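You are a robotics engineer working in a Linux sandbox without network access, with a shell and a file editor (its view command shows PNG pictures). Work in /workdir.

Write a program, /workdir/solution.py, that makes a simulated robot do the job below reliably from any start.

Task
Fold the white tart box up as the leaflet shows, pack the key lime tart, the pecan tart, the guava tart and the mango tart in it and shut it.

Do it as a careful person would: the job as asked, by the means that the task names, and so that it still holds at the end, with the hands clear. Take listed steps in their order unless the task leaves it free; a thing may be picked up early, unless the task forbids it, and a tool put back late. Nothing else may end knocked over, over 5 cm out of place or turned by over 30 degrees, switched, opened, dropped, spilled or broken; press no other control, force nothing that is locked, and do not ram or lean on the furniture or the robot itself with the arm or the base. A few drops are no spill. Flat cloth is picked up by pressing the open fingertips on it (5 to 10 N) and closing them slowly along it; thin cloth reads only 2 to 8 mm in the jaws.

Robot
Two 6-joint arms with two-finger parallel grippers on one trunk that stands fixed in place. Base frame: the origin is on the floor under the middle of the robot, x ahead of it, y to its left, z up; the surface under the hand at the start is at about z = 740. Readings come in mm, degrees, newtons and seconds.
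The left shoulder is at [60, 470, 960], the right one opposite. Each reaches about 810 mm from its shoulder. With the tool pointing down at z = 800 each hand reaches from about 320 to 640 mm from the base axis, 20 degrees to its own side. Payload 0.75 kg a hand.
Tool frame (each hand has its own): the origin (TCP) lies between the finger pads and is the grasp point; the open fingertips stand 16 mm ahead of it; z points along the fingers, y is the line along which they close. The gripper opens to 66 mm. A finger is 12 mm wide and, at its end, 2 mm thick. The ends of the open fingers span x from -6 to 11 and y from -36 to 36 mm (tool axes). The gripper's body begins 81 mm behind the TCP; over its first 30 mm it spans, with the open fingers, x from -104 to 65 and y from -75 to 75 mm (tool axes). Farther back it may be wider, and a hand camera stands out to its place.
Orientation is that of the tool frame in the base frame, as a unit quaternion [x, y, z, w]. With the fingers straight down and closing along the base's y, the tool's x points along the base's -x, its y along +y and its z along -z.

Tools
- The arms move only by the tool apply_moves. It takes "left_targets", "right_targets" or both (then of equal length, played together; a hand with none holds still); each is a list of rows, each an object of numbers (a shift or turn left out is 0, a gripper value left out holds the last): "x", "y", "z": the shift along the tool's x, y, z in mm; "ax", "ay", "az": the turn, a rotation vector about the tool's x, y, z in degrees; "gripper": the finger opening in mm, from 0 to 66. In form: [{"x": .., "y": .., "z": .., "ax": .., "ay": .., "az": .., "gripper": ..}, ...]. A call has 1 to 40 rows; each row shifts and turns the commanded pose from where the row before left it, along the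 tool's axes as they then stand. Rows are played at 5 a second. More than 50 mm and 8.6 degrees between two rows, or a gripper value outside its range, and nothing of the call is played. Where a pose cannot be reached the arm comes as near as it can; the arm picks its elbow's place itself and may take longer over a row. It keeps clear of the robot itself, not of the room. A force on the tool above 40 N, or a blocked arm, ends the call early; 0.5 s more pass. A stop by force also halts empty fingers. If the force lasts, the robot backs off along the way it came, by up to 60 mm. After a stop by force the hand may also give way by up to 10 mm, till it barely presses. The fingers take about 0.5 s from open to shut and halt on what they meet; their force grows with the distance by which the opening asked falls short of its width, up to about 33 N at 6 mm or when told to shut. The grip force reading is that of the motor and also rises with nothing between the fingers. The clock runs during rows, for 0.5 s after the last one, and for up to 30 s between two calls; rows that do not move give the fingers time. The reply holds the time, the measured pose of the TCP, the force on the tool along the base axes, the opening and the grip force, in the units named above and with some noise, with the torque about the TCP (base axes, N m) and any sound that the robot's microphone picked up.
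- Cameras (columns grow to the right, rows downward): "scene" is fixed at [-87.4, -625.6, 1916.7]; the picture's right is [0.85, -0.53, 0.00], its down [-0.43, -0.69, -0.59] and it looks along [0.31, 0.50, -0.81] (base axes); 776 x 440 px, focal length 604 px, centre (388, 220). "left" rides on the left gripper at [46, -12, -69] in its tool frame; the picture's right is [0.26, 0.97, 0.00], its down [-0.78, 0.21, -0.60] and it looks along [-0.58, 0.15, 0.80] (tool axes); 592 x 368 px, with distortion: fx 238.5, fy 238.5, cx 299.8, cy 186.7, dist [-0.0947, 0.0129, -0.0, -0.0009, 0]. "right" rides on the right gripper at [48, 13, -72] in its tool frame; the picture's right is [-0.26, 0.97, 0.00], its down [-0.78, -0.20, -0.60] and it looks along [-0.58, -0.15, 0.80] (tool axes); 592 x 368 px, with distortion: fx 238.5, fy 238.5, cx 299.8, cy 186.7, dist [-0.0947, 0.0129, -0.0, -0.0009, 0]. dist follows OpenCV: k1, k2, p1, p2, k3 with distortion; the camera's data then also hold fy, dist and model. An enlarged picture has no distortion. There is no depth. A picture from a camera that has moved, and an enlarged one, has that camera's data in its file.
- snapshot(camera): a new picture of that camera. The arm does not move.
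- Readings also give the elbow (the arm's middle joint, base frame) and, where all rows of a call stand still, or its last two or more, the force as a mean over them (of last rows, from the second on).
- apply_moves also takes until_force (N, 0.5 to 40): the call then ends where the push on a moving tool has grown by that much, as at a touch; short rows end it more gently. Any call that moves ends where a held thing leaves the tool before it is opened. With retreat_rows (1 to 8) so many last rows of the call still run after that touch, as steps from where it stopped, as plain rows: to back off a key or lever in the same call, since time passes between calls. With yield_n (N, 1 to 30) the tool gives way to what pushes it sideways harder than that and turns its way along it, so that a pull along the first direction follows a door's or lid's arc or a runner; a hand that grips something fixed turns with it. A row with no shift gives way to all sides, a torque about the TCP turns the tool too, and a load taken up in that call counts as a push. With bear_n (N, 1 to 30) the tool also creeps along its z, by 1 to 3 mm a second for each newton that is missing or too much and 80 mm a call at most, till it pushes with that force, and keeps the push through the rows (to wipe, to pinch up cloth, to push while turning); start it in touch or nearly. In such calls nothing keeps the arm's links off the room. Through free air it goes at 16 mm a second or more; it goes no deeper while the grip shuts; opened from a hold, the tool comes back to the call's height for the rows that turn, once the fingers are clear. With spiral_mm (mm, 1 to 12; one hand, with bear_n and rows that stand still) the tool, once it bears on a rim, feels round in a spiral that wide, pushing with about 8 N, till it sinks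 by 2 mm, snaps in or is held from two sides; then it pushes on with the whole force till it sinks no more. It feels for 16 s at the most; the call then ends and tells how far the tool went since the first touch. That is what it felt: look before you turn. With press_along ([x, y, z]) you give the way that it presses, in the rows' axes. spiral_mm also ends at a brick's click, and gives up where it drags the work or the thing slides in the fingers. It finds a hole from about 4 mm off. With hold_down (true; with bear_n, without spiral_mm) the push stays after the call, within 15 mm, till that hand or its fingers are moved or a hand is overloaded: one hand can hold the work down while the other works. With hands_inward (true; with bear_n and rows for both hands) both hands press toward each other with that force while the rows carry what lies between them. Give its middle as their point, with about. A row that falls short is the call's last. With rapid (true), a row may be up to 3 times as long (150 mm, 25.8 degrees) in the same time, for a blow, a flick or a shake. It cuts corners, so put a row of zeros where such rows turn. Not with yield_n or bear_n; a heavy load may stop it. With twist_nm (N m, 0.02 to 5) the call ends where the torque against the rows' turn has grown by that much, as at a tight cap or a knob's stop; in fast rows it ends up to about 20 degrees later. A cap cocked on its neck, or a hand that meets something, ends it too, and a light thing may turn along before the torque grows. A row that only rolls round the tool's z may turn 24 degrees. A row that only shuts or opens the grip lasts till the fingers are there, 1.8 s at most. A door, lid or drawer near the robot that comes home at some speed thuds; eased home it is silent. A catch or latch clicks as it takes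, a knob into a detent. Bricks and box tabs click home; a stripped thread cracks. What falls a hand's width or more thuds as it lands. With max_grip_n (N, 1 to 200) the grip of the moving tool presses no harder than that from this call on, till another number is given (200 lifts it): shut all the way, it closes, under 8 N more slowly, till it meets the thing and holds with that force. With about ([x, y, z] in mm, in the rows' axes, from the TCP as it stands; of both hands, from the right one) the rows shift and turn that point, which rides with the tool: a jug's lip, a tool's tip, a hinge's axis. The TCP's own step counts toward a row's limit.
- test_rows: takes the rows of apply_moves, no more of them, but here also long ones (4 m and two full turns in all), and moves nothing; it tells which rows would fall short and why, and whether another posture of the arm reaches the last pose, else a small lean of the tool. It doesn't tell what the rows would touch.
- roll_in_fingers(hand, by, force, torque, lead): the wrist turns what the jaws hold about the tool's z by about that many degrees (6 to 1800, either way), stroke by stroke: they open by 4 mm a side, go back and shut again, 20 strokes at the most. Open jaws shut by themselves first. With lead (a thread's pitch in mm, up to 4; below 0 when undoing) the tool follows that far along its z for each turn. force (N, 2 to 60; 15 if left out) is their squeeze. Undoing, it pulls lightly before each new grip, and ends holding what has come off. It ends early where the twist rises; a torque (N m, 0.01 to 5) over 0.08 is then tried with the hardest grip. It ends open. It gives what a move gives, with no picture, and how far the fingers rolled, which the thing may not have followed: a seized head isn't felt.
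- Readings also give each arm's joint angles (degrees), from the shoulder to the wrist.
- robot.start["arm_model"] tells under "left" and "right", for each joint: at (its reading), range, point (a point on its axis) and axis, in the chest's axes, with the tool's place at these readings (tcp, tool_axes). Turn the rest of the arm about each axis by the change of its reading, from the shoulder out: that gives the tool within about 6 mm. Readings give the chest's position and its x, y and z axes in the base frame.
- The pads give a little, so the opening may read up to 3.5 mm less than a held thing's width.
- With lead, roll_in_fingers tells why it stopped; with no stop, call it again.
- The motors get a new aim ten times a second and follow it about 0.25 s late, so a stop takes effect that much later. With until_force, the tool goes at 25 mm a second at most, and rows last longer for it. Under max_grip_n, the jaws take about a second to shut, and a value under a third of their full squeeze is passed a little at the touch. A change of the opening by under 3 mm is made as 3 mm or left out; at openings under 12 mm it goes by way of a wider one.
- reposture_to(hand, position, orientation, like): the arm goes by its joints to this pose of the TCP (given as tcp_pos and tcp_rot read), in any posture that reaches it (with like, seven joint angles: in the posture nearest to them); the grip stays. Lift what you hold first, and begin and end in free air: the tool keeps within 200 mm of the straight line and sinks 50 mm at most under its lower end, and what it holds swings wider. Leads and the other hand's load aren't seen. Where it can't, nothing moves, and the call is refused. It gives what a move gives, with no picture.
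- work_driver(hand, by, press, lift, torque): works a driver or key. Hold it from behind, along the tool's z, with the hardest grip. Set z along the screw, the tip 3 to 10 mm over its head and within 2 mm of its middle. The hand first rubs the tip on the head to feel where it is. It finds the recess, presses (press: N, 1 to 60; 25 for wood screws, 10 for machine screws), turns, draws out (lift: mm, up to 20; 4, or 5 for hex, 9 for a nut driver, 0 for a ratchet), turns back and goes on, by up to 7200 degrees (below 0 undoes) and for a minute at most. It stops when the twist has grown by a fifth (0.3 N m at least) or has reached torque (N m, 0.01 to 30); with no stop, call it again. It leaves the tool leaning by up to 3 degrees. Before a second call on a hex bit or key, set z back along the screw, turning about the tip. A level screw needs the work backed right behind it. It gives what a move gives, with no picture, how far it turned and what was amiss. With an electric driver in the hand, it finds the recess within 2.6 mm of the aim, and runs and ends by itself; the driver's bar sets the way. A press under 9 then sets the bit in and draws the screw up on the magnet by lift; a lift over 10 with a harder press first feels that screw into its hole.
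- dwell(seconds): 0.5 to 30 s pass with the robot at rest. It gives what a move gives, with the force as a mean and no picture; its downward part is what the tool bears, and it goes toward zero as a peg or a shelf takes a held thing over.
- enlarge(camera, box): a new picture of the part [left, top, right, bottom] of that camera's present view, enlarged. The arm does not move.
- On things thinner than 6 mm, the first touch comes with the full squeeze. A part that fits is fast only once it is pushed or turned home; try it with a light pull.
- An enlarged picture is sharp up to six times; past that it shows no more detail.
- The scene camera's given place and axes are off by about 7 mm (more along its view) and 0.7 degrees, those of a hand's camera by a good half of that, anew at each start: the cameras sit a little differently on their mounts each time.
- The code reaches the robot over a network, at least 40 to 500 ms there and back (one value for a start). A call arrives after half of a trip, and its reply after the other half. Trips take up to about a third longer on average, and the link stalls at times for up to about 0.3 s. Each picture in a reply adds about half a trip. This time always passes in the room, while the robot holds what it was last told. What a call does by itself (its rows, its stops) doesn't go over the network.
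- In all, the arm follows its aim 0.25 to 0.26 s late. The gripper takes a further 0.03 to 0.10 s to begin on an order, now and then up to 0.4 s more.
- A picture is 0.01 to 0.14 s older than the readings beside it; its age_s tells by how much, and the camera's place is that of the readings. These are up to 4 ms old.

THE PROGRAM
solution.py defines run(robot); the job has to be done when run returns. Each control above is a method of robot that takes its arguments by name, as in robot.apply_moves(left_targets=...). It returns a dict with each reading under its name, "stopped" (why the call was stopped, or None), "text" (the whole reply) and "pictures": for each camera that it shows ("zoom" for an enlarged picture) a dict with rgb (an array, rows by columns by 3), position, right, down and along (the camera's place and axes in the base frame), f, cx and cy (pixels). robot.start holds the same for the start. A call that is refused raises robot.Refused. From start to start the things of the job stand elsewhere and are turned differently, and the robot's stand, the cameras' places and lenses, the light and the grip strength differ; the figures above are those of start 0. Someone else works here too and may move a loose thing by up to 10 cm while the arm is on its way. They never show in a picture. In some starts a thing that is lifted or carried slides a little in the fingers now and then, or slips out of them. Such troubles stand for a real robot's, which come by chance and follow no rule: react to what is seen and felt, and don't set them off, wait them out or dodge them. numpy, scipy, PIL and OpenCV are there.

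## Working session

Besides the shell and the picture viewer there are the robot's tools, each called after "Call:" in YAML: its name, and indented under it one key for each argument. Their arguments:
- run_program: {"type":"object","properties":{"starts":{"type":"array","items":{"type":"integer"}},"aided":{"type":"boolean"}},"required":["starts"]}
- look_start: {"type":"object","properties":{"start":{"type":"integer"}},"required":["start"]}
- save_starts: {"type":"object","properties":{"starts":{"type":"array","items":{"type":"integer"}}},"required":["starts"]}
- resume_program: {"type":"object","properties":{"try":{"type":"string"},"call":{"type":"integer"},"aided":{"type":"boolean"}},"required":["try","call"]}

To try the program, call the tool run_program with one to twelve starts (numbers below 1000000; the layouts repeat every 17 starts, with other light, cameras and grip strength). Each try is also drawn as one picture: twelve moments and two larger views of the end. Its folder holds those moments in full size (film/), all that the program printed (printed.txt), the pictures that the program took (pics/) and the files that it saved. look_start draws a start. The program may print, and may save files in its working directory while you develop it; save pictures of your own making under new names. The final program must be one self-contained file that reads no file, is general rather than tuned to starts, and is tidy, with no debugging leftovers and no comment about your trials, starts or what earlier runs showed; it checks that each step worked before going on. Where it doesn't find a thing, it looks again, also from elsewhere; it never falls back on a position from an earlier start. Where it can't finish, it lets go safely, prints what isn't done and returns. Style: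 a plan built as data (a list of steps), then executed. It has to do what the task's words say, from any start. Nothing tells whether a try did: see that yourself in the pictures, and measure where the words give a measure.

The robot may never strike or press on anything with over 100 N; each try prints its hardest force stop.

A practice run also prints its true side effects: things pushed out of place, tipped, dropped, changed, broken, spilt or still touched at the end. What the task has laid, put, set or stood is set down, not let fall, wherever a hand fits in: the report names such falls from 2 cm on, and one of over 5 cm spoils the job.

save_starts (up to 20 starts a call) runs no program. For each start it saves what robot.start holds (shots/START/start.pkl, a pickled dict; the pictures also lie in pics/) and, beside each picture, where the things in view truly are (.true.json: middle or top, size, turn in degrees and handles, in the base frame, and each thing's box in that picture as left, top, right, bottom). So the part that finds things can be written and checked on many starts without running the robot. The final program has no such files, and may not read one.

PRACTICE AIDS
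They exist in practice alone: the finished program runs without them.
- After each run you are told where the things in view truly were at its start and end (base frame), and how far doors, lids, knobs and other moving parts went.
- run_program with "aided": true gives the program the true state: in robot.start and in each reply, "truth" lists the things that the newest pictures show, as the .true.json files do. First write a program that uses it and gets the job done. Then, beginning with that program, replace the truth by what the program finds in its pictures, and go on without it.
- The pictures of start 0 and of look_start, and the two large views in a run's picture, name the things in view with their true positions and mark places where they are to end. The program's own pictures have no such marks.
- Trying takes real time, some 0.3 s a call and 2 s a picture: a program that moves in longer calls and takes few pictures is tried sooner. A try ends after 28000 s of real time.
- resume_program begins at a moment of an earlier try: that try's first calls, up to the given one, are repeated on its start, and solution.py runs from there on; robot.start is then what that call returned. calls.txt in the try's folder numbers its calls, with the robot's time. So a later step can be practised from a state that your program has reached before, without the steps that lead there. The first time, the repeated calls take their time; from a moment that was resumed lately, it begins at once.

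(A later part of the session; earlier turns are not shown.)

```bash
cd /workdir; ls -la . src dev; wc -l src/*.py dev/*.py; cat src/a_kin.py
```

```text
.:
total 92
drwxr-xr-x  9 agent agent  4096 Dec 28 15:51 .
drwxr-xr-x 22 root  root   4096 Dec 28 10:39 ..
drwxr-xr-x  2 agent agent  4096 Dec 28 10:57 __pycache__
drwxr-xr-x  2 agent agent  4096 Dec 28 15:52 dev
drwxr-xr-x  2 agent agent  4096 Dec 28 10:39 pics
drwxr-xr-x 63 agent agent  4096 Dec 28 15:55 runs
drwxr-xr-x 19 agent agent  4096 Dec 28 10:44 shots
-rw-r--r--  1 agent agent 54951 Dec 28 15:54 solution.py
drwxr-xr-x  2 agent agent  4096 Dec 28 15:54 src
drwxr-xr-x  3 agent agent  4096 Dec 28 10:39 start0

dev:
total 148
drwxr-xr-x 2 agent agent  4096 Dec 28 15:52 .
drwxr-xr-x 9 agent agent  4096 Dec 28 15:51 ..
-rw-r--r-- 1 agent agent  2794 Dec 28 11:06 cal.py
-rw-r--r-- 1 agent agent  1988 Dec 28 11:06 cal2.py
-rw-r--r-- 1 agent agent  2378 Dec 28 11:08 cal3.py
-rw-r--r-- 1 agent agent  2507 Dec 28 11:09 cal4.py
-rw-r--r-- 1 agent agent  1406 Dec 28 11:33 chk.py
-rw-r--r-- 1 agent agent  6438 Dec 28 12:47 core.py
-rw-r--r-- 1 agent agent  7213 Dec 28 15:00 devrig.py
-rw-r--r-- 1 agent agent  1558 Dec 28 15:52 env.py
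-rw-r--r-- 1 agent agent   287 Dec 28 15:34 exp.py
-rw-r--r-- 1 agent agent  1203 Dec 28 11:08 fing.py
-rw-r--r-- 1 agent agent  1399 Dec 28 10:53 fitj.py
-rw-r--r-- 1 agent agent  1503 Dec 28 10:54 fitj2.py
-rw-r--r-- 1 agent agent  1320 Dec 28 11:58 fitk.py
-rw-r--r-- 1 agent agent  1534 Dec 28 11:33 hand.py
-rwxr-xr-x 1 agent agent   282 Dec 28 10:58 last.sh
-rw-r--r-- 1 agent agent  2710 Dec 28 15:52 layouts.pkl
-rw-r--r-- 1 agent agent  4544 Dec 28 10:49 lib0.py
-rw-r--r-- 1 agent agent   587 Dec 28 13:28 log.py
-rwxr-xr-x 1 agent agent   201 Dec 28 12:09 mk.sh
-rw-r--r-- 1 agent agent  2350 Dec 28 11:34 mock.py
-rw-r--r-- 1 agent agent   459 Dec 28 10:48 mont.py
-rw-r--r-- 1 agent agent  1012 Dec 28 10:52 plot.py
-rw-r--r-- 1 agent agent  1417 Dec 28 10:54 rect.py
-rw-r--r-- 1 agent agent 26964 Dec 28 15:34 steps.py
-rw-r--r-- 1 agent agent  5092 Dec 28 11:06 vision.py

src:
total 64
drwxr-xr-x 2 agent agent  4096 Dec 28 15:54 .
drwxr-xr-x 9 agent agent  4096 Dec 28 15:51 ..
-rw-r--r-- 1 agent agent 15840 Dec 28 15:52 a_kin.py
-rw-r--r-- 1 agent agent 19817 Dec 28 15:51 b_vision.py
-rw-r--r-- 1 agent agent 17757 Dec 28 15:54 c_scripts.py
   364 src/a_kin.py
   392 src/b_vision.py
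   311 src/c_scripts.py
    36 dev/cal.py
    30 dev/cal2.py
    39 dev/cal3.py
    36 dev/cal4.py
    23 dev/chk.py
   169 dev/core.py
   108 dev/devrig.py
    25 dev/env.py
     4 dev/exp.py
    18 dev/fing.py
    25 dev/fitj.py
    30 dev/fitj2.py
    25 dev/fitk.py
    30 dev/hand.py
    93 dev/lib0.py
     8 dev/log.py
    39 dev/mock.py
    10 dev/mont.py
    16 dev/plot.py
    26 dev/rect.py
   426 dev/steps.py
   110 dev/vision.py
  2393 total
"""Folds the tart box, packs the four tarts in it and shuts it.

The hand cameras fit a hinged model of the card to its edges; the flat blank also serves to calibrate both arms.
The job is the list PLAN at the end. Each step builds a script of moves in the box's own axes, has the box put where
that script fits, plays it and is checked by camera. Units: mm, degrees, newtons.
"""
import functools
import itertools
import re
from collections import namedtuple

import cv2
import numpy as np
from scipy.optimize import least_squares
from scipy.spatial.transform import Rotation

SIDES = ('left', 'right')
X, Y, Z = np.eye(3)
TABLE = 740.
TIP = 16.


class Trouble(Exception):
    """A step didn't go as planned."""


class Unreachable(Trouble):
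    pass


class Slipped(Trouble):
    pass


# ---------------------------------------------------------------- geometry

def unit(v):
    v = np.asarray(v, float)
    return v / np.linalg.norm(v)


def cs(degrees):
    return np.cos(np.radians(degrees)), np.sin(np.radians(degrees))


def wrap(degrees, period=360):
    return (degrees + period / 2) % period - period / 2


def rot(axis, degrees):
    (x, y, z), (c, s) = unit(axis), cs(degrees)
    d = 1 - c
    return np.array([[c + d * x * x, d * x * y - s * z, d * x * z + s * y],
                     [d * x * y + s * z, c + d * y * y, d * y * z - s * x],
                     [d * x * z - s * y, d * y * z + s * x, c + d * z * z]])


def rotvec(R):
    return np.degrees(Rotation.from_matrix(R).as_rotvec())


def turn(v):
    return cv2.Rodrigues(np.radians(np.asarray(v, float)))[0]


def frame(z, y):
    z = unit(z)
    y = unit(np.asarray(y, float) - z * (z @ y))
    return np.column_stack([np.cross(y, z), y, z])


def leaning(lean_x, lean_y, closing):
    """A tool whose fingers point so many degrees from straight down toward x and y."""
    lean = np.hypot(lean_x, lean_y)
    c, s = cs(lean)
    return frame(np.r_[np.array([lean_x, lean_y]) * s / max(lean, 1e-9), -c], closing)


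def placed(state):
    """Turn and origin of a thing that lies on the table at state's x, y and yaw."""
    return rot(Z, state['yaw']), np.array([state['x'], state['y'], TABLE])


def spot(state):
    return np.array([state['x'], state['y']])


@functools.lru_cache(maxsize=None)
def edge_points(boxes):
    """Points along the edges of some boxes."""
    out = []
    for low, high in np.frombuffer(boxes).reshape(-1, 2, 3):
        for k in range(3):
            axes = [(a, b) for a, b in zip(low, high)]
            axes[k] = np.linspace(low[k], high[k], int((high[k] - low[k]) / 20) + 2)
            out += itertools.product(*axes)
    return np.unique(out, axis=0)


class Solid(namedtuple('Solid', 'R origin boxes')):
    """Boxes, each a low and a high corner, in axes of their own."""

    def points(self):
        return edge_points(self.boxes.tobytes()) @ self.R.T + self.origin

    def distance(self, points):
        local = (points - self.origin) @ self.R
        d = np.abs(local[:, None] - self.boxes.mean(1)) - (self.boxes[:, 1] - self.boxes[:, 0]) / 2
        return (np.linalg.norm(np.maximum(d, 0), axis=2) + np.minimum(d.max(2), 0)).min()

    def blocks(self, eye, rays):
        start, rays = (eye - self.origin) @ self.R, rays @ self.R
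        ends = (self.boxes - start)[None] / np.where(rays == 0, 1e-9, rays)[:, None, None]
        enter, leave = ends.min(2).max(2), ends.max(2).min(2)
        return ((enter < leave) & (enter > 0)).any(1)


def solid(R, origin, *boxes):
    return Solid(R, np.asarray(origin, float), np.array(boxes, float))


def gap(some, others):
    """The least distance between two groups of solids."""
    points = [np.concatenate([s.points() for s in group]) for group in (others, some)]
    return min(s.distance(p) for group, p in zip((some, others), points) for s in group)


# ---------------------------------------------------------------- the arms

SHOULDER = np.array([60., -470, 960])
UPPER, FORE, WRIST = np.array([60., 0, 300]), 300., 199.8
LIMITS = np.array([[-175, 175], [-104, 70], [2, 178], [-175, 175], [-105, 126], [-175, 175]], float)
STRAIGHT = np.array([[0, 0, 1.], [0, 1, 0], [-1, 0, 0]])
MIRROR = np.diag([1., -1, 1])
PLATE = solid(np.eye(3), (0, 0, 0), ((-240, -640, 833), (163, 640, 890)))
SAG = np.array([0, -0.125, -0.05, 0, 0, 0])
FRICTION = np.array([0.16, 1.05, 0.38, 0.13, 0.14, 0.17])
STIFFNESS = np.array([130, 190, 280, 60, 130, 30.])


def links(side, q):
    """Tool pose, joint axes and points on them; the left arm is the mirror image of the right."""
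    R1 = rot(Z, q[0])
    elbow = SHOULDER + R1 @ rot(Y, q[1]) @ UPPER
    R3 = R1 @ rot(Y, q[1] + q[2] - 90)
    wrist = elbow + R3[:, 0] * FORE
    R4 = R3 @ rot(X, q[3])
    R6 = R4 @ rot(Y, q[4]) @ rot(X, q[5])
    p, R = wrist + R6[:, 0] * WRIST, R6 @ STRAIGHT
    axes = np.array([Z, R1[:, 1], R1[:, 1], R3[:, 0], R4[:, 1], R6[:, 0]])
    points = np.array([SHOULDER, SHOULDER, elbow, wrist, wrist, wrist])
    if side == 'left':
        return MIRROR @ p, MIRROR @ R @ MIRROR, -axes @ MIRROR, points @ MIRROR
    return p, R, axes, points


def forward(side, q):
    return links(side, q)[:2]


def inverse(side, p, R, near):
    if side == 'left':
        p, R = MIRROR @ p, MIRROR @ R @ MIRROR
    R6 = R @ STRAIGHT.T
    w = p - R6[:, 0] * WRIST - SHOULDER
    d, upper = np.linalg.norm(w), np.linalg.norm(UPPER)
    if not 100 < d < upper + FORE - 0.5:
        raise Unreachable(f'the {side} hand cannot reach that far')
    rise = np.degrees(np.arcsin(w[2] / d))
    a = np.degrees(np.arccos((upper ** 2 + d * d - FORE ** 2) / (2 * upper * d)))
    b = np.degrees(np.arccos((FORE ** 2 + d * d - upper ** 2) / (2 * FORE * d)))
    q1 = np.degrees(np.arctan2(w[1], w[0]))
    q2 = 90 - rise - a - np.degrees(np.arctan2(UPPER[0], UPPER[2]))
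    M = (rot(Z, q1) @ rot(Y, b - rise)).T @ R6
    wrist = np.degrees([np.arctan2(M[1, 0], -M[2, 0]), np.arccos(np.clip(M[0, 0], -1, 1)), np.arctan2(M[0, 1], M[0, 2])])
    q = np.r_[q1, q2, b - rise + 90 - q2, wrist]
    both = [near + wrap(v - near) for v in (q, q + [0, 0, 0, 180, -2 * q[4], 180])]
    return min(both, key=lambda v: np.abs(v - near).sum())


def hand_solid(side, tip, R, width):
    s, w = (-1 if side == 'left' else 1), round(width / 2)
    boxes = [((-36, -50, -112), (36, 50, -81)), ((-20, -75, -112), (20, 75, -81)), ((-104, -25, -130), (-30, 25, -85)),
             ((36, 13 * s - 14, -88), (65, 13 * s + 14, -58)), ((-38, -32, -230), (32, 32, -112))]
    for z0, z1, x0, x1, thick in ((6, 16, -5, 10, 6), (-10, 6, -8, 13, 13), (-30, -10, -12, 16, 21), (-81, -30, -20, 22, 38)):
        boxes += [((x0, w, z0), (x1, w + thick, z1)), ((x0, -w - thick, z0), (x1, -w, z1))]
    return solid(R, tip - TIP * R[:, 2], *boxes)


Aim = namedtuple('Aim', 'tip R grip push', defaults=(None, np.zeros(3)))


class Arm:
    """One arm. It tracks its commanded pose and leads it ahead of the wanted one against weight, friction and load."""

    def __init__(self, side, start):
        self.side = side
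        self.errors = np.zeros(15)  # joint offsets, shift of the arm, shift and turn of the camera on its mount
        self.read(start)
        camera = start['pictures'][side]
        self.mount = self.R_read.T @ (camera['position'] - self.p_read), self.R_read.T @ camera_axes(camera)
        self.q, self.push = self.q_read, np.zeros(3)
        self.way, self.friction = np.array([0, 0.35, 0, 0, 0, 0]), FRICTION.copy()
        self.doubt = np.array([np.diag([f * f, f * f / 9]) for f in FRICTION])
        self.command = forward(side, self.q + self.lead(self.q, self.way, self.push))

    def read(self, reply):
        s = self.side
        self.p_read, self.R_read = np.array(reply[s + '_tcp_pos'], float), Rotation.from_quat(reply[s + '_tcp_rot']).as_matrix()
        self.q_read = self.finer(np.array(reply[s + '_joint angles'], float)[[0, 1, 3, 4, 5, 6]], self.p_read, self.R_read)
        self.width = reply[s + '_width']

    def finer(self, q, p, R):
        """The joint angles that go with a pose, which is read more finely than they are."""
        try:
            fine = inverse(self.side, p, R, q)
        except Unreachable:
            return q
        return fine if np.abs(fine - q).max() < 1 else q

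    def tip(self, q=None, errors=None):
        e = self.errors if errors is None else errors
        p, R = forward(self.side, (self.q if q is None else q) + e[:6])
        return p + e[6:9] + TIP * R[:, 2], R

    def camera(self, q, errors=None):
        e = self.errors if errors is None else errors
        tip, R = self.tip(q, e)
        return tip + R @ (self.mount[0] + e[9:12] - TIP * Z), R @ turn(e[12:]) @ self.mount[1]

    def joints(self, aim, near=None):
        """Joint angles for a pose; with none to be near, those with the wrist unwound."""
        near = np.array([0, 0, 90, 0, 60, 0.]) if near is None else near
        offsets = self.errors[:6]
        q = inverse(self.side, aim.tip - self.errors[6:9] - TIP * aim.R[:, 2], aim.R, near + offsets) - offsets
        if np.any(q < LIMITS[:, 0] + 2) or np.any(q > LIMITS[:, 1] - 2):
            raise Unreachable(f'a joint of the {self.side} arm would pass its limit')
        return q

    def solids(self, q=None, width=None):
        q = self.q if q is None else q
        elbow, wrist = links(self.side, q)[3][2:4]
        forearm = solid(frame(wrist - elbow, np.cross(Z, wrist - elbow)), elbow, ((-32, -32, -30), (32, 32, FORE + 30)))
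        return [hand_solid(self.side, *self.tip(q), self.width if width is None else width), forearm]

    def lead(self, q, way, push):
        p, R, axes, points = links(self.side, q)
        weight = np.zeros(6)
        for last, mass, centre in ((2, 0.8, points[1:3].mean(0)), (4, 0.9, points[2:4].mean(0)), (6, 1., points[3] + R[:, 2] * 80)):
            weight[:last] += (axes * np.cross(centre - points, -Z * mass * 9.81e-3)).sum(1)[:last]
        friction = self.friction + [0, 0.07 * (weight[1] - 7.3), 0, 0, 0, 0]
        load = np.cross(axes, p + TIP * R[:, 2] - points) @ push / 1000
        return SAG * weight + friction * way + np.degrees(load / STIFFNESS)

    def path(self, aims, step, spin):
        """Fills in one aim a row."""
        (tip, R), push, out = self.tip(), self.push, []
        for aim in aims:
            shift, v, more = aim.tip - tip, rotvec(R.T @ aim.R), aim.push - push
            n = max(1, int(np.ceil(max(np.linalg.norm(shift) / step, np.linalg.norm(v) / spin, np.linalg.norm(more) / 4) - 1e-6)))
            out += [Aim(tip + shift * k / n, R @ turn(v * k / n), aim.grip, push + more * k / n) for k in range(1, n + 1)]
            tip, R, push = aim.tip, aim.R, aim.push
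        return out

    def rows(self, path):
        """The rows of a path, each with the state that it leaves the arm in."""
        q, way, (p, R), out = self.q, self.way, self.command, []
        for aim in path:
            new = self.joints(aim, q)
            q, way = new, np.clip(way + (new - q) / 0.06, -1, 1)
            p1, R1 = forward(self.side, q + self.lead(q, way, aim.push))
            row = dict(zip(('x', 'y', 'z', 'ax', 'ay', 'az'), map(float, np.r_[R.T @ (p1 - p), rotvec(R.T @ R1)])))
            if aim.grip is not None:
                row['gripper'] = float(aim.grip)
            p, R = p1, R1
            out.append((row, (q, way, aim.push, (p, R))))
        return out

    def learn(self):
        """After a move through free air, shares each joint's miss between its command and its friction (a Kalman step)."""
        H = np.column_stack([np.ones(6), -self.way])
        self.doubt[:, 0, 0] += (0.15 * FRICTION) ** 2
        spread = np.einsum('jab,jb->ja', self.doubt, H)
        gain = spread * ((np.abs(self.way) > 0.99) / ((spread * H).sum(1) + (0.1 * FRICTION + 0.04) ** 2))[:, None]
        self.doubt -= gain[:, :, None] * spread[:, None]
        change = gain * np.clip(self.q_read - self.q, -1.5, 1.5)[:, None]
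        self.friction = np.clip(self.friction + change[:, 1], 0.3 * FRICTION, 2 * FRICTION)
        self.command = forward(self.side, inverse(self.side, *self.command, self.q) + change[:, 0])

    def reset(self):
        """After a stop, the commanded pose is the measured one."""
        self.command, self.push = (self.p_read, self.R_read), np.zeros(3)
        self.doubt[:, 0, 0] += (0.3 * FRICTION) ** 2


class Rig:
    """Both arms and their cameras."""

    def __init__(self, robot):
        self.robot = robot
        self.arms = {side: Arm(side, robot.start) for side in SIDES}
        self.heard = ''

    def call(self, name, **arguments):
        try:
            reply = getattr(self.robot, name)(**arguments)
        except self.robot.Refused as refusal:
            raise Trouble(f'refused: {refusal}')
        if 'left_tcp_pos' in reply:
            for arm in self.arms.values():
                arm.read(reply)
        self.heard += ' '.join(re.findall(r'heard:.*', reply.get('text') or ''))
        return reply

    def go(self, aims, step=25., spin=5., free=False, carrying=False, squeeze=None):
        """Plays a list of aims for one hand or for each of both. Fingers that lose touch count only when carrying."""
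        options = {} if squeeze is None else {'max_grip_n': squeeze}
        for slower in 0.7 ** np.arange(6):
            paths = {side: self.arms[side].path(some, step * slower, spin * slower) for side, some in aims.items()}
            count = max(map(len, paths.values()))
            paths = {side: path + path[-1:] * (count - len(path)) for side, path in paths.items()}
            rows = {side: self.arms[side].rows(path) for side, path in paths.items()}
            sizes = np.array([list(row.values())[:6] for some in rows.values() for row, _ in some]).reshape(-1, 2, 3)
            if np.all(np.linalg.norm(sizes, axis=2) < (49, 8.4)):
                break
        for first in range(0, count, 40):
            part = {side: some[first:first + 40] for side, some in rows.items()}
            reply = self.call('apply_moves', **{side + '_targets': [row for row, _ in some] for side, some in part.items()}, **options)
            why = reply['stopped'] or next(iter(re.findall(r'.*out of reach.*', reply['text'])), None)
            row = re.search(r'row (\d+)', why or '')
            done = min(int(row.group(1)) if row else 40, count - first)
            for side, some in part.items():
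                arm = self.arms[side]
                arm.q, arm.way, arm.push, arm.command = some[done - 1][1]
            if why:
                rest = {side: path[first + done - 1:] for side, path in paths.items()}
                return self.after_stop(why, rest, free, carrying)
        if free:
            for side in aims:
                self.arms[side].learn()

    def after_stop(self, why, rest, free, carrying):
        pressing = {side: [Aim(*arm.tip(), push=arm.push)] for side, arm in self.arms.items() if side not in rest and arm.push.any()}
        for arm in self.arms.values():
            arm.reset()
        lost_touch = 'left the tool' in why
        if lost_touch and not carrying:
            if pressing:
                self.go(pressing)
            return self.go(rest, 45, 8, free)
        for arm in self.arms.values():
            arm.q = arm.q_read
        raise (Slipped if lost_touch else Trouble)(why)

    def stay(self, side, rows, grip=None, **options):
        arm = self.arms[side]
        self.go({side: [Aim(*arm.tip(), grip, arm.push)] * rows}, **options)

    def view(self, side):
        arm, picture = self.arms[side], self.call('snapshot', camera=side)['pictures'][side]
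        R = camera_axes(picture) @ arm.mount[1].T
        q = arm.finer(arm.q_read, picture['position'] - R @ arm.mount[0], R)
        other = self.arms[SIDES[side == 'left']]
        return View(picture, arm, q, [arm.solids(q)[0], PLATE] + other.solids(other.q_read))
```

```bash
cd /workdir; cat src/b_vision.py
```

```text
# ---------------------------------------------------------------- pictures

def camera_axes(picture):
    return turn(rotvec(np.column_stack([picture[k] for k in ('right', 'down', 'along')])))


# What makes a thing stand out from its surroundings, given red, green and blue.
FEATURES = {'card': lambda r, g, b: (g + b - r) / 2,
            'pastry': lambda r, g, b: g - b,
            'not table': lambda r, g, b: 100 * np.clip(1 - (r - g) / (0.35 * r + 10), 0, 1)}
FLOOR = 12.
DIRECTIONS = 16


class View:
    """A picture from a hand camera, and which of its pixels the robot leaves open."""

    def __init__(self, picture, arm, q, in_the_way):
        self.rgb = np.asarray(picture['rgb'], np.float32)
        self.side, self.q = arm.side, q
        self.p, self.R = arm.camera(q)
        self.f = np.array([picture['f'], picture.get('fy', picture['f'])], float)
        self.c = np.array([picture['cx'], picture['cy']], float) - 0.5
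        self.dist = np.array(picture.get('dist', np.zeros(5)), float)
        self.maps = {}
        height, width = self.rgb.shape[:2]
        grid = np.stack(np.meshgrid(np.arange(2, width, 4.), np.arange(2, height, 4.)), -1)
        rays = self.rays(grid.reshape(-1, 2))
        hidden = np.any([s.blocks(self.p, rays) for s in in_the_way], 0).reshape(grid.shape[:2]).astype(np.uint8)
        self.open = 1 - cv2.resize(cv2.dilate(hidden, np.ones((3, 3))), (width, height), interpolation=cv2.INTER_NEAREST)
        self.open[:4] = self.open[-4:] = self.open[:, :4] = self.open[:, -4:] = 0

    def pixels(self, local):
        z = np.maximum(local[..., 2], 1e-3)
        x, y = local[..., 0] / z, local[..., 1] / z
        k1, k2, p1, p2, k3 = self.dist
        r = np.minimum(x * x + y * y, 6.)
        bent = [x * k + 2 * p1 * x * y + p2 * (r + 2 * x * x), y * k + p1 * (r + 2 * y * y) + 2 * p2 * x * y]
        return np.stack(bent, -1) * self.f + self.c

    def project(self, points, pose=None):
        p, R = pose or (self.p, self.R)
        return self.pixels((points - p) @ R)

    def edges(self, points, tangents, pose=None):
        """Where an outline that runs anticlockwise lies in the picture, and its outward normals there."""
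        uv = self.project(points, pose)
        t = self.project(points + tangents, pose) - uv
        return uv, t[..., ::-1] * [-1, 1] / (np.linalg.norm(t, axis=-1, keepdims=True) + 1e-9)

    def rays(self, uv):
        guess = np.clip((uv - self.c) / self.f, -3, 3)
        for _ in range(8):
            local = np.column_stack([guess, np.ones(len(guess))])
            guess = np.clip(guess + (uv - self.pixels(local)) / self.f, -3, 3)
        return local @ self.R.T

    def cells(self, uv):
        height, width = self.open.shape
        return np.clip(uv[..., 1] + 0.5, 0, height - 1).astype(int), np.clip(uv[..., 0] + 0.5, 0, width - 1).astype(int)

    def shows(self, uv):
        return self.open[self.cells(uv)] > 0

    def feature(self, name):
        if name not in self.maps:
            self.maps[name] = np.maximum(FEATURES[name](*cv2.split(cv2.GaussianBlur(self.rgb, (0, 0), 0.6))), 0)
        return self.maps[name]

    def votes(self, name, radius):
        """For each direction and pixel: how much it speaks for an edge there, within a radius, where the feature ends."""
        if (name, radius) not in self.maps:
            F = self.feature(name)
            gx, gy = cv2.Sobel(F, cv2.CV_32F, 1, 0) / 8, cv2.Sobel(F, cv2.CV_32F, 0, 1) / 8
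            drop = 3 * np.hypot(gx, gy) / (cv2.dilate(F, np.ones((5, 5))) + FLOOR)
            strength = np.clip((drop - 0.25) / 0.3, 0, 1) * self.open
            heading = np.degrees(np.arctan2(-gy, -gx))
            disc = cv2.getStructuringElement(cv2.MORPH_ELLIPSE, (2 * radius + 1,) * 2)
            maps = [cv2.dilate(strength * (np.abs(wrap(heading - k * 360 / DIRECTIONS)) < 24), disc) for k in range(DIRECTIONS)]
            self.maps[name, radius] = np.array([(cv2.GaussianBlur(m, (0, 0), 0.6 * radius) - 0.35) * self.open for m in maps], np.float16)
        return self.maps[name, radius]

    def score(self, name, radius, points, tangents):
        uv, n = self.edges(points, tangents)
        k = np.rint(np.arctan2(n[..., 1], n[..., 0]) * DIRECTIONS / (2 * np.pi)).astype(int) % DIRECTIONS
        return self.votes(name, radius)[(k,) + self.cells(uv)].sum(-1, dtype=float)

    def match(self, name, uv, normals, reach):
        """Searches along each normal for the place where the feature ends: whether it is there, and the place."""
        s = np.arange(-reach - 3, reach + 3.01, 0.5)
        line = np.clip(uv[:, None] + normals[:, None] * s[:, None], -99, 9999).astype(np.float32)
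        F = cv2.remap(self.feature(name), line[..., 0], line[..., 1], cv2.INTER_LINEAR)
        k, rows = np.arange(6, len(s) - 6), np.arange(len(uv))[:, None]
        drop = (F[:, k - 3] - F[:, k + 3]) * self.shows(line[:, k])
        relative = drop / (F[:, k - 3] + FLOOR)
        best = (np.sqrt(np.maximum(drop * relative, 0)) * (relative > 0.3) * (1 - 0.5 * np.abs(s[k]) / reach)).argmax(1)
        near = k[best][:, None] + np.arange(-4, 5)
        weight = np.maximum(F[rows, near - 1] - F[rows, near + 1], 0) ** 2 + 1e-9
        offset = (weight * s[near]).sum(1) / weight.sum(1)
        return relative[rows[:, 0], best] > 0.3, uv + normals * offset[:, None]


# ---------------------------------------------------------------- the things

def along_outline(corners, spacing):
    """Evenly spaced points on a closed outline, with its direction at each."""
    corners, points, tangents = np.array(corners, float), [], []
    for a, b in zip(corners, np.roll(corners, -1, 0)):
        count = int(round(np.linalg.norm(b - a) / spacing))
        points += [a + (b - a) * (k + 0.5) / count for k in range(count)]
        tangents += [unit(b - a)] * count
    return np.array(points), np.array(tangents)


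class Outline:
    """A rigid thing, known by an outline that runs anticlockwise as the cameras see it."""

    def __init__(self, feature, corners, spacing):
        self.feature = feature
        self.points, self.tangents = along_outline(corners, spacing)

    def choose(self, view, state):
        return np.arange(len(self.points))

    def place(self, state, chosen):
        R, origin = placed(state)
        return self.points[chosen] @ R.T + origin, self.tangents[chosen] @ R.T


TART = Outline('pastry', [(24.6 * cs(a)[0], 24.6 * cs(a)[1], 22) for a in range(0, 360, 10)], 4)
TIN = Outline('not table', [(85, -85, 5), (85, 85, 5), (-85, 85, 5), (-85, -85, 5)], 8)
LEAFLET = Outline('card', [(0, 212, 1), (0, -212, 1), (146, -212, 267), (146, 212, 267)], 10)


def leaflet_solids(state):
    R, origin = placed(state)
    return [solid(R @ rot(Y, 28.7), origin, ((0, -213, 0), (30, 213, 305))), solid(R, origin, ((0, -213, 0), (195, 213, 8)))]


def tin_solids(state):
    return [solid(*placed(state), ((-85, -85, 0), (85, 85, 8)), ((-70, -70, 0), (70, 70, 25)))]


CARD = 3.


def box_panels():
    """name: (parent, a point on the crease, its axis, outline), in the flat blank's axes: x across, y toward the lid."""
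    def both(*half):
        return list(half) + [(-x, y) for x, y in half[::-1]]
    panels = {'base': (None, None, None, both((91.4, -83.2), (91.4, 79.8))),
              'front': ('base', (0, -83.2), -X, both((92.6, -136.2), (92.6, -83.2))),
              'rim': ('front', (0, -136.2), -X, both((88.4, -143.1), (88.4, -136.2))),
              'inner': ('rim', (0, -143.1), -X, both((32.8, -192.7), (34.8, -195.6), (65.8, -195.6), (67.8, -192.7),
                                                     (85.6, -192.7), (88.4, -143.1))),
              'back': ('base', (0, 79.8), X, both((91.2, 79.8), (91.2, 132.9))),
              'lid': ('back', (0, 132.9), X, both((87.3, 132.9), (87.3, 286))),
              'flap': ('lid', (0, 286), X, both((82, 286), (70.3, 331.2)))}
    for s in (1, -1):
        def own(*points):
            return [(s * x, y) for x, y in points[::s]]
        panels['side', s] = ('base', (s * 91.4, 0), -s * Y, own((91.4, -80.2), (144.2, -80.2), (144.2, 76.6), (91.4, 76.6)))
        panels['ear', s, -1] = (('side', s), (0, -80), -X, own((94.7, -138.7), (132, -138.7), (142, -119), (142, -80), (94.7, -80)))
        panels['ear', s, 1] = (('side', s), (0, 76.4), X, own((94.7, 76.4), (142, 76.4), (142, 116.7), (132.3, 136.7), (94.7, 136.7)))
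        panels['wing', s] = ('lid', (s * 86.8, 0), -s * Y, own((86.8, 139.3), (97.7, 142.6), (104.5, 147.5), (114, 159), (122.3, 172),
                                                               (131.1, 188.4), (131.1, 262), (86.8, 278.8)))
    return panels


class Card:
    """The box: panels on creases. Its state holds x, y, yaw and, under each panel's name, the angle of its crease."""
    feature = 'card'

    def __init__(self):
        self.panels = box_panels()
        self.names = list(self.panels)
        self.labels = np.full((1200, 640), -1, np.int16)
        samples = []
        for k, (*_, corners) in enumerate(self.panels.values()):
            cv2.fillPoly(self.labels, [np.rint((np.array(corners) + (160, 220)) * 32).astype(np.int32)], k, shift=4)
            points, tangents = along_outline([c + (0,) for c in corners], 5)
            samples.append((np.full(len(points), k), points, tangents))
        self.panel, self.points, self.tangents = map(np.concatenate, zip(*samples))
        self.cut = self.label(self.points + 1.2 * np.cross(self.tangents, Z)) < 0

    def label(self, points):
        return self.labels[np.clip(np.rint((points[..., 1] + 220) * 2), 0, 1199).astype(int),
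                           np.clip(np.rint((points[..., 0] + 160) * 2), 0, 639).astype(int)]

    def beyond(self, crease):
        """The panels that turn with a crease."""
        out = [crease]
        for name, (parent, *_) in self.panels.items():
            if parent in out:
                out.append(name)
        return out

    def fold(self, state):
        """For each panel, the turn and shift that take it from the flat blank to where it is."""
        out = {'base': placed(state)}
        for name, (parent, point, axis, _) in self.panels.items():
            if parent:
                (R, origin), Q, hinge = out[parent], rot(axis, state.get(name, 0.)), np.r_[point, CARD / 2]
                out[name] = R @ Q, origin + R @ (hinge - Q @ hinge)
        return map(np.array, zip(*out.values()))

    def solids(self, state):
        return [solid(R, origin, (np.r_[np.min(panel[3], 0), 0], np.r_[np.max(panel[3], 0), CARD]))
                for R, origin, panel in zip(*self.fold(state), self.panels.values())]

    def choose(self, view, state):
        """The stretches of edge that should stand out in a view: against the table, or by their brown cut."""
        R, origin = self.fold(state)
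        eye = np.einsum('kji,kj->ki', R, view.p - origin)
        above = eye[self.panel, 2] > CARD / 2
        chosen = np.column_stack([np.arange(len(above)), above])
        points, tangents = self.place(state, chosen)
        uv, n = view.edges(points, tangents)

        def first_panel(pixels):
            rays = np.einsum('kji,nj->kni', R, view.rays(pixels))
            faces = np.where(eye[:, 2] > CARD / 2, CARD, 0)
            depth = (faces - eye[:, 2])[:, None] / np.where(rays[..., 2] == 0, 1e-9, rays[..., 2])
            hit = (self.label(eye[:, None] + rays * depth[..., None]) == np.arange(len(R))[:, None]) & (depth > 0)
            depth = np.where(hit, depth, np.inf)
            return depth.argmin(0), depth.min(0)
        inside, depth_inside = first_panel(uv - 2 * n)
        depth_outside = first_panel(uv + 4 * n)[1]
        other_face = self.place(state, np.column_stack([chosen[:, 0], ~above]))[0]
        cut_shows = self.cut & (((view.project(other_face) - uv) * n).sum(1) > 1.5)
        behind = depth_outside > (points - view.p) @ view.R[:, 2] + 6
        return chosen[(inside == self.panel) & np.isfinite(depth_inside) & (np.isinf(depth_outside) | cut_shows & behind)]

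    def place(self, state, chosen):
        (R, origin), (index, above) = self.fold(state), chosen.T
        k = self.panel[index]
        points = np.einsum('nij,nj->ni', R[k], self.points[index] + np.outer(above, CARD * Z)) + origin[k]
        return points, np.einsum('nij,nj->ni', R[k], self.tangents[index]) * (2 * above - 1)[:, None]

    def among(self, chosen, names):
        return np.isin(self.panel[chosen[:, 0]], [self.names.index(name) for name in names])


BOX = Card()


# ---------------------------------------------------------------- finding them

def radius_for(view, state, step):
    return int(np.clip(0.6 * step * view.f[0] / np.linalg.norm(view.p - placed(state)[1]) + 1, 2, 12))


def score_places(thing, views, state, spread, step, yaws, most=160):
    """Scores a grid of places round a state: (scores, their x and y, their yaw)."""
    axes = [np.arange(-(reach // step), reach // step + 1) * step for reach in spread]
    places = spot(state) + np.stack(np.meshgrid(*axes), -1).reshape(-1, 2)
    shifts = np.column_stack([places, np.zeros(len(places))])[:, None]
    scores = np.zeros((len(yaws), len(places)))
    for view in views:
        chosen = thing.choose(view, state)
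        chosen = chosen[::len(chosen) // most + 1]
        for k, yaw in enumerate(yaws):
            points, tangents = thing.place({**state, 'x': 0, 'y': 0, 'yaw': yaw}, chosen)
            scores[k] += view.score(thing.feature, radius_for(view, state, step), points + shifts, tangents)
    return scores, places


def search(thing, views, state, spread, step, turns):
    yaws = state['yaw'] + np.asarray(turns, float)
    scores, places = score_places(thing, views, state, spread, step, yaws)
    k, j = np.unravel_index(scores.argmax(), scores.shape)
    return {**state, 'x': places[j, 0], 'y': places[j, 1], 'yaw': wrap(yaws[k])}


def search_creases(views, state, ranges):
    """Tries every mix of the given angles for some creases."""
    panels = [name for crease in ranges for name in BOX.beyond(crease)]

    def score(trial):
        chosen = [BOX.choose(view, trial) for view in views]
        return sum(view.score('card', 3, *BOX.place(trial, some[BOX.among(some, panels)])) for view, some in zip(views, chosen))
    return max(({**state, **dict(zip(ranges, angles))} for angles in itertools.product(*ranges.values())), key=score)


Match = namedtuple('Match', 'view chosen found uv normals')
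Fit = namedtuple('Fit', 'state share count matches')


def refine(thing, views, state, doubts, slack=(1., 0.2), reaches=(8, 5, 3, 2)):
    """Pulls the outline onto the edges in the pictures. doubts: how far each value may be off; slack: each camera."""
    scale = np.r_[list(doubts.values()), np.tile(np.repeat(slack, 3), len(views))]

    def unpack(z):
        x = z * scale
        poses = [(view.p + e[:3], turn(e[3:]) @ view.R) for view, e in zip(views, x[len(doubts):].reshape(-1, 6))]
        return {**state, **{name: state.get(name, 0.) + change for name, change in zip(doubts, x)}}, poses

    def misses(z):
        now, poses = unpack(z)
        return [((m.view.project(thing.place(now, m.chosen)[0], pose) - m.uv) * m.normals).sum(1) for m, pose in zip(matches, poses)]

    def residuals(z, noise):
        miss = np.concatenate([some[m.found] for some, m in zip(misses(z), matches)]) / noise
        return np.r_[0.5 * np.sign(miss) * np.sqrt(np.log1p(miss ** 2)), z]

    z = np.zeros(len(scale))
    for reach in reaches:
        (now, poses), matches = unpack(z), []
        for view, pose in zip(views, poses):
            chosen = thing.choose(view, now)
            uv, normals = view.edges(*thing.place(now, chosen), pose)
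            shown = view.shows(uv)
            if shown.any():
                matches.append(Match(view, chosen[shown], *view.match(thing.feature, uv[shown], normals[shown], reach), normals[shown]))
            else:
                matches.append(Match(view, chosen[shown], shown[shown], uv[shown], normals[shown]))
        z = least_squares(residuals, z, args=(reach / 4,), max_nfev=12, xtol=1e-3, ftol=1e-3).x
    matches = [m._replace(found=m.found & (np.abs(miss) < 1.3)) for m, miss in zip(matches, misses(z))]
    found = np.concatenate([m.found for m in matches])
    return Fit(unpack(z)[0], found.sum() / max(len(found), 1), found.sum(), matches)


def support(fit, panels):
    """How many of the edge points of some panels were found, and what share of those looked for."""
    found = np.concatenate([m.found[BOX.among(m.chosen, panels)] for m in fit.matches])
    return found.sum(), found.sum() / max(len(found), 1)


def find_tarts(view, around, spread):
    """The tarts that a view shows round a place, best first."""
    (scores,), places = score_places(TART, [view], {**around, 'yaw': 0}, spread, 4, [0])
    tarts = []
    while scores.max() > 4 and len(tarts) < 6:
        x, y = places[scores.argmax()]
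        scores[np.linalg.norm(places - (x, y), axis=1) < 38] = 0
        fit = refine(TART, [view], {'x': x, 'y': y, 'yaw': 0}, {'x': 10, 'y': 10}, (0.01, 0.01), (6, 4))
        match = fit.matches[0]
        uv = view.project(TART.place(fit.state, match.chosen)[0])
        on_rim = np.linalg.norm(uv - match.uv, axis=1) < 2.2 * view.f[0] / np.linalg.norm(view.p - placed(fit.state)[1]) + 0.7
        if on_rim.sum() >= 18 and on_rim.mean() > 0.7:
            tarts.append({**fit.state, 'flavour': flavour(view, fit.state), 'seen': on_rim.sum() / len(TART.points)})
    return tarts


# The red and green of each filling, as shares of the crust's.
FILLINGS = {'key lime': (0.75, 1.1), 'pecan': (0.32, 0.2), 'guava': (0.78, 0.18), 'mango': (1.03, 0.8)}


def flavour(view, tart):
    def colours(radii, z):
        ring = [(r * cs(a)[0], r * cs(a)[1], z) for r in radii for a in range(0, 360, 8)]
        uv = view.project(placed(tart)[1] + np.array(ring))
        return view.rgb[view.cells(uv)][view.shows(uv), :2]
    filling, crust = colours((11, 13, 15), 21), colours((22,), 23)
    if len(filling) < 20 or len(crust) < 10:
        return None
    shares = np.percentile(filling, 25, axis=0) / np.percentile(crust, 60, axis=0)
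    return min(FILLINGS, key=lambda name: np.linalg.norm(shares - FILLINGS[name]))


ERROR_SIZES = np.repeat([3., 3, 15, 3.5, 0.4], 3)


def calibrate(arms, sightings):
    """Fits each arm's errors, and the places of the flat blank, to its edges as seen from many poses.

    sightings: for each place where the blank lay, its state and the matches made there."""
    def unpack(z):
        errors = dict(zip(SIDES, z[:30].reshape(2, 15) * ERROR_SIZES))
        return errors, [{**state, 'x': state['x'] + x, 'y': state['y'] + y, 'yaw': state['yaw'] + yaw}
                        for (state, _), (x, y, yaw) in zip(sightings, z[30:].reshape(-1, 3) * (100, 100, 20))]

    def residuals(z):
        (errors, states), out = unpack(z), [z]
        for state, seen in zip(states, edges):
            R, origin = placed(state)
            for view, points, uv, normals in seen:
                pose = arms[view.side].camera(view.q, errors[view.side])
                out.append(((view.project(points @ R.T + origin, pose) - uv) * normals).sum(1) * 3 / np.sqrt(len(uv)))
        return np.concatenate(out)

    edges = [[(m.view, BOX.place({'x': 0, 'y': 0, 'yaw': 0}, m.chosen[m.found])[0] - TABLE * Z, m.uv[m.found], m.normals[m.found])
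              for m in matches] for _, matches in sightings]
    start = np.concatenate([arms[side].errors / ERROR_SIZES for side in SIDES] + [np.zeros(3 * len(sightings))])
    errors, states = unpack(least_squares(residuals, start, max_nfev=15, ftol=1e-4).x)
    for side in SIDES:
        arms[side].errors = errors[side]
    for (state, _), new in zip(sightings, states):
        state.update(new)
```

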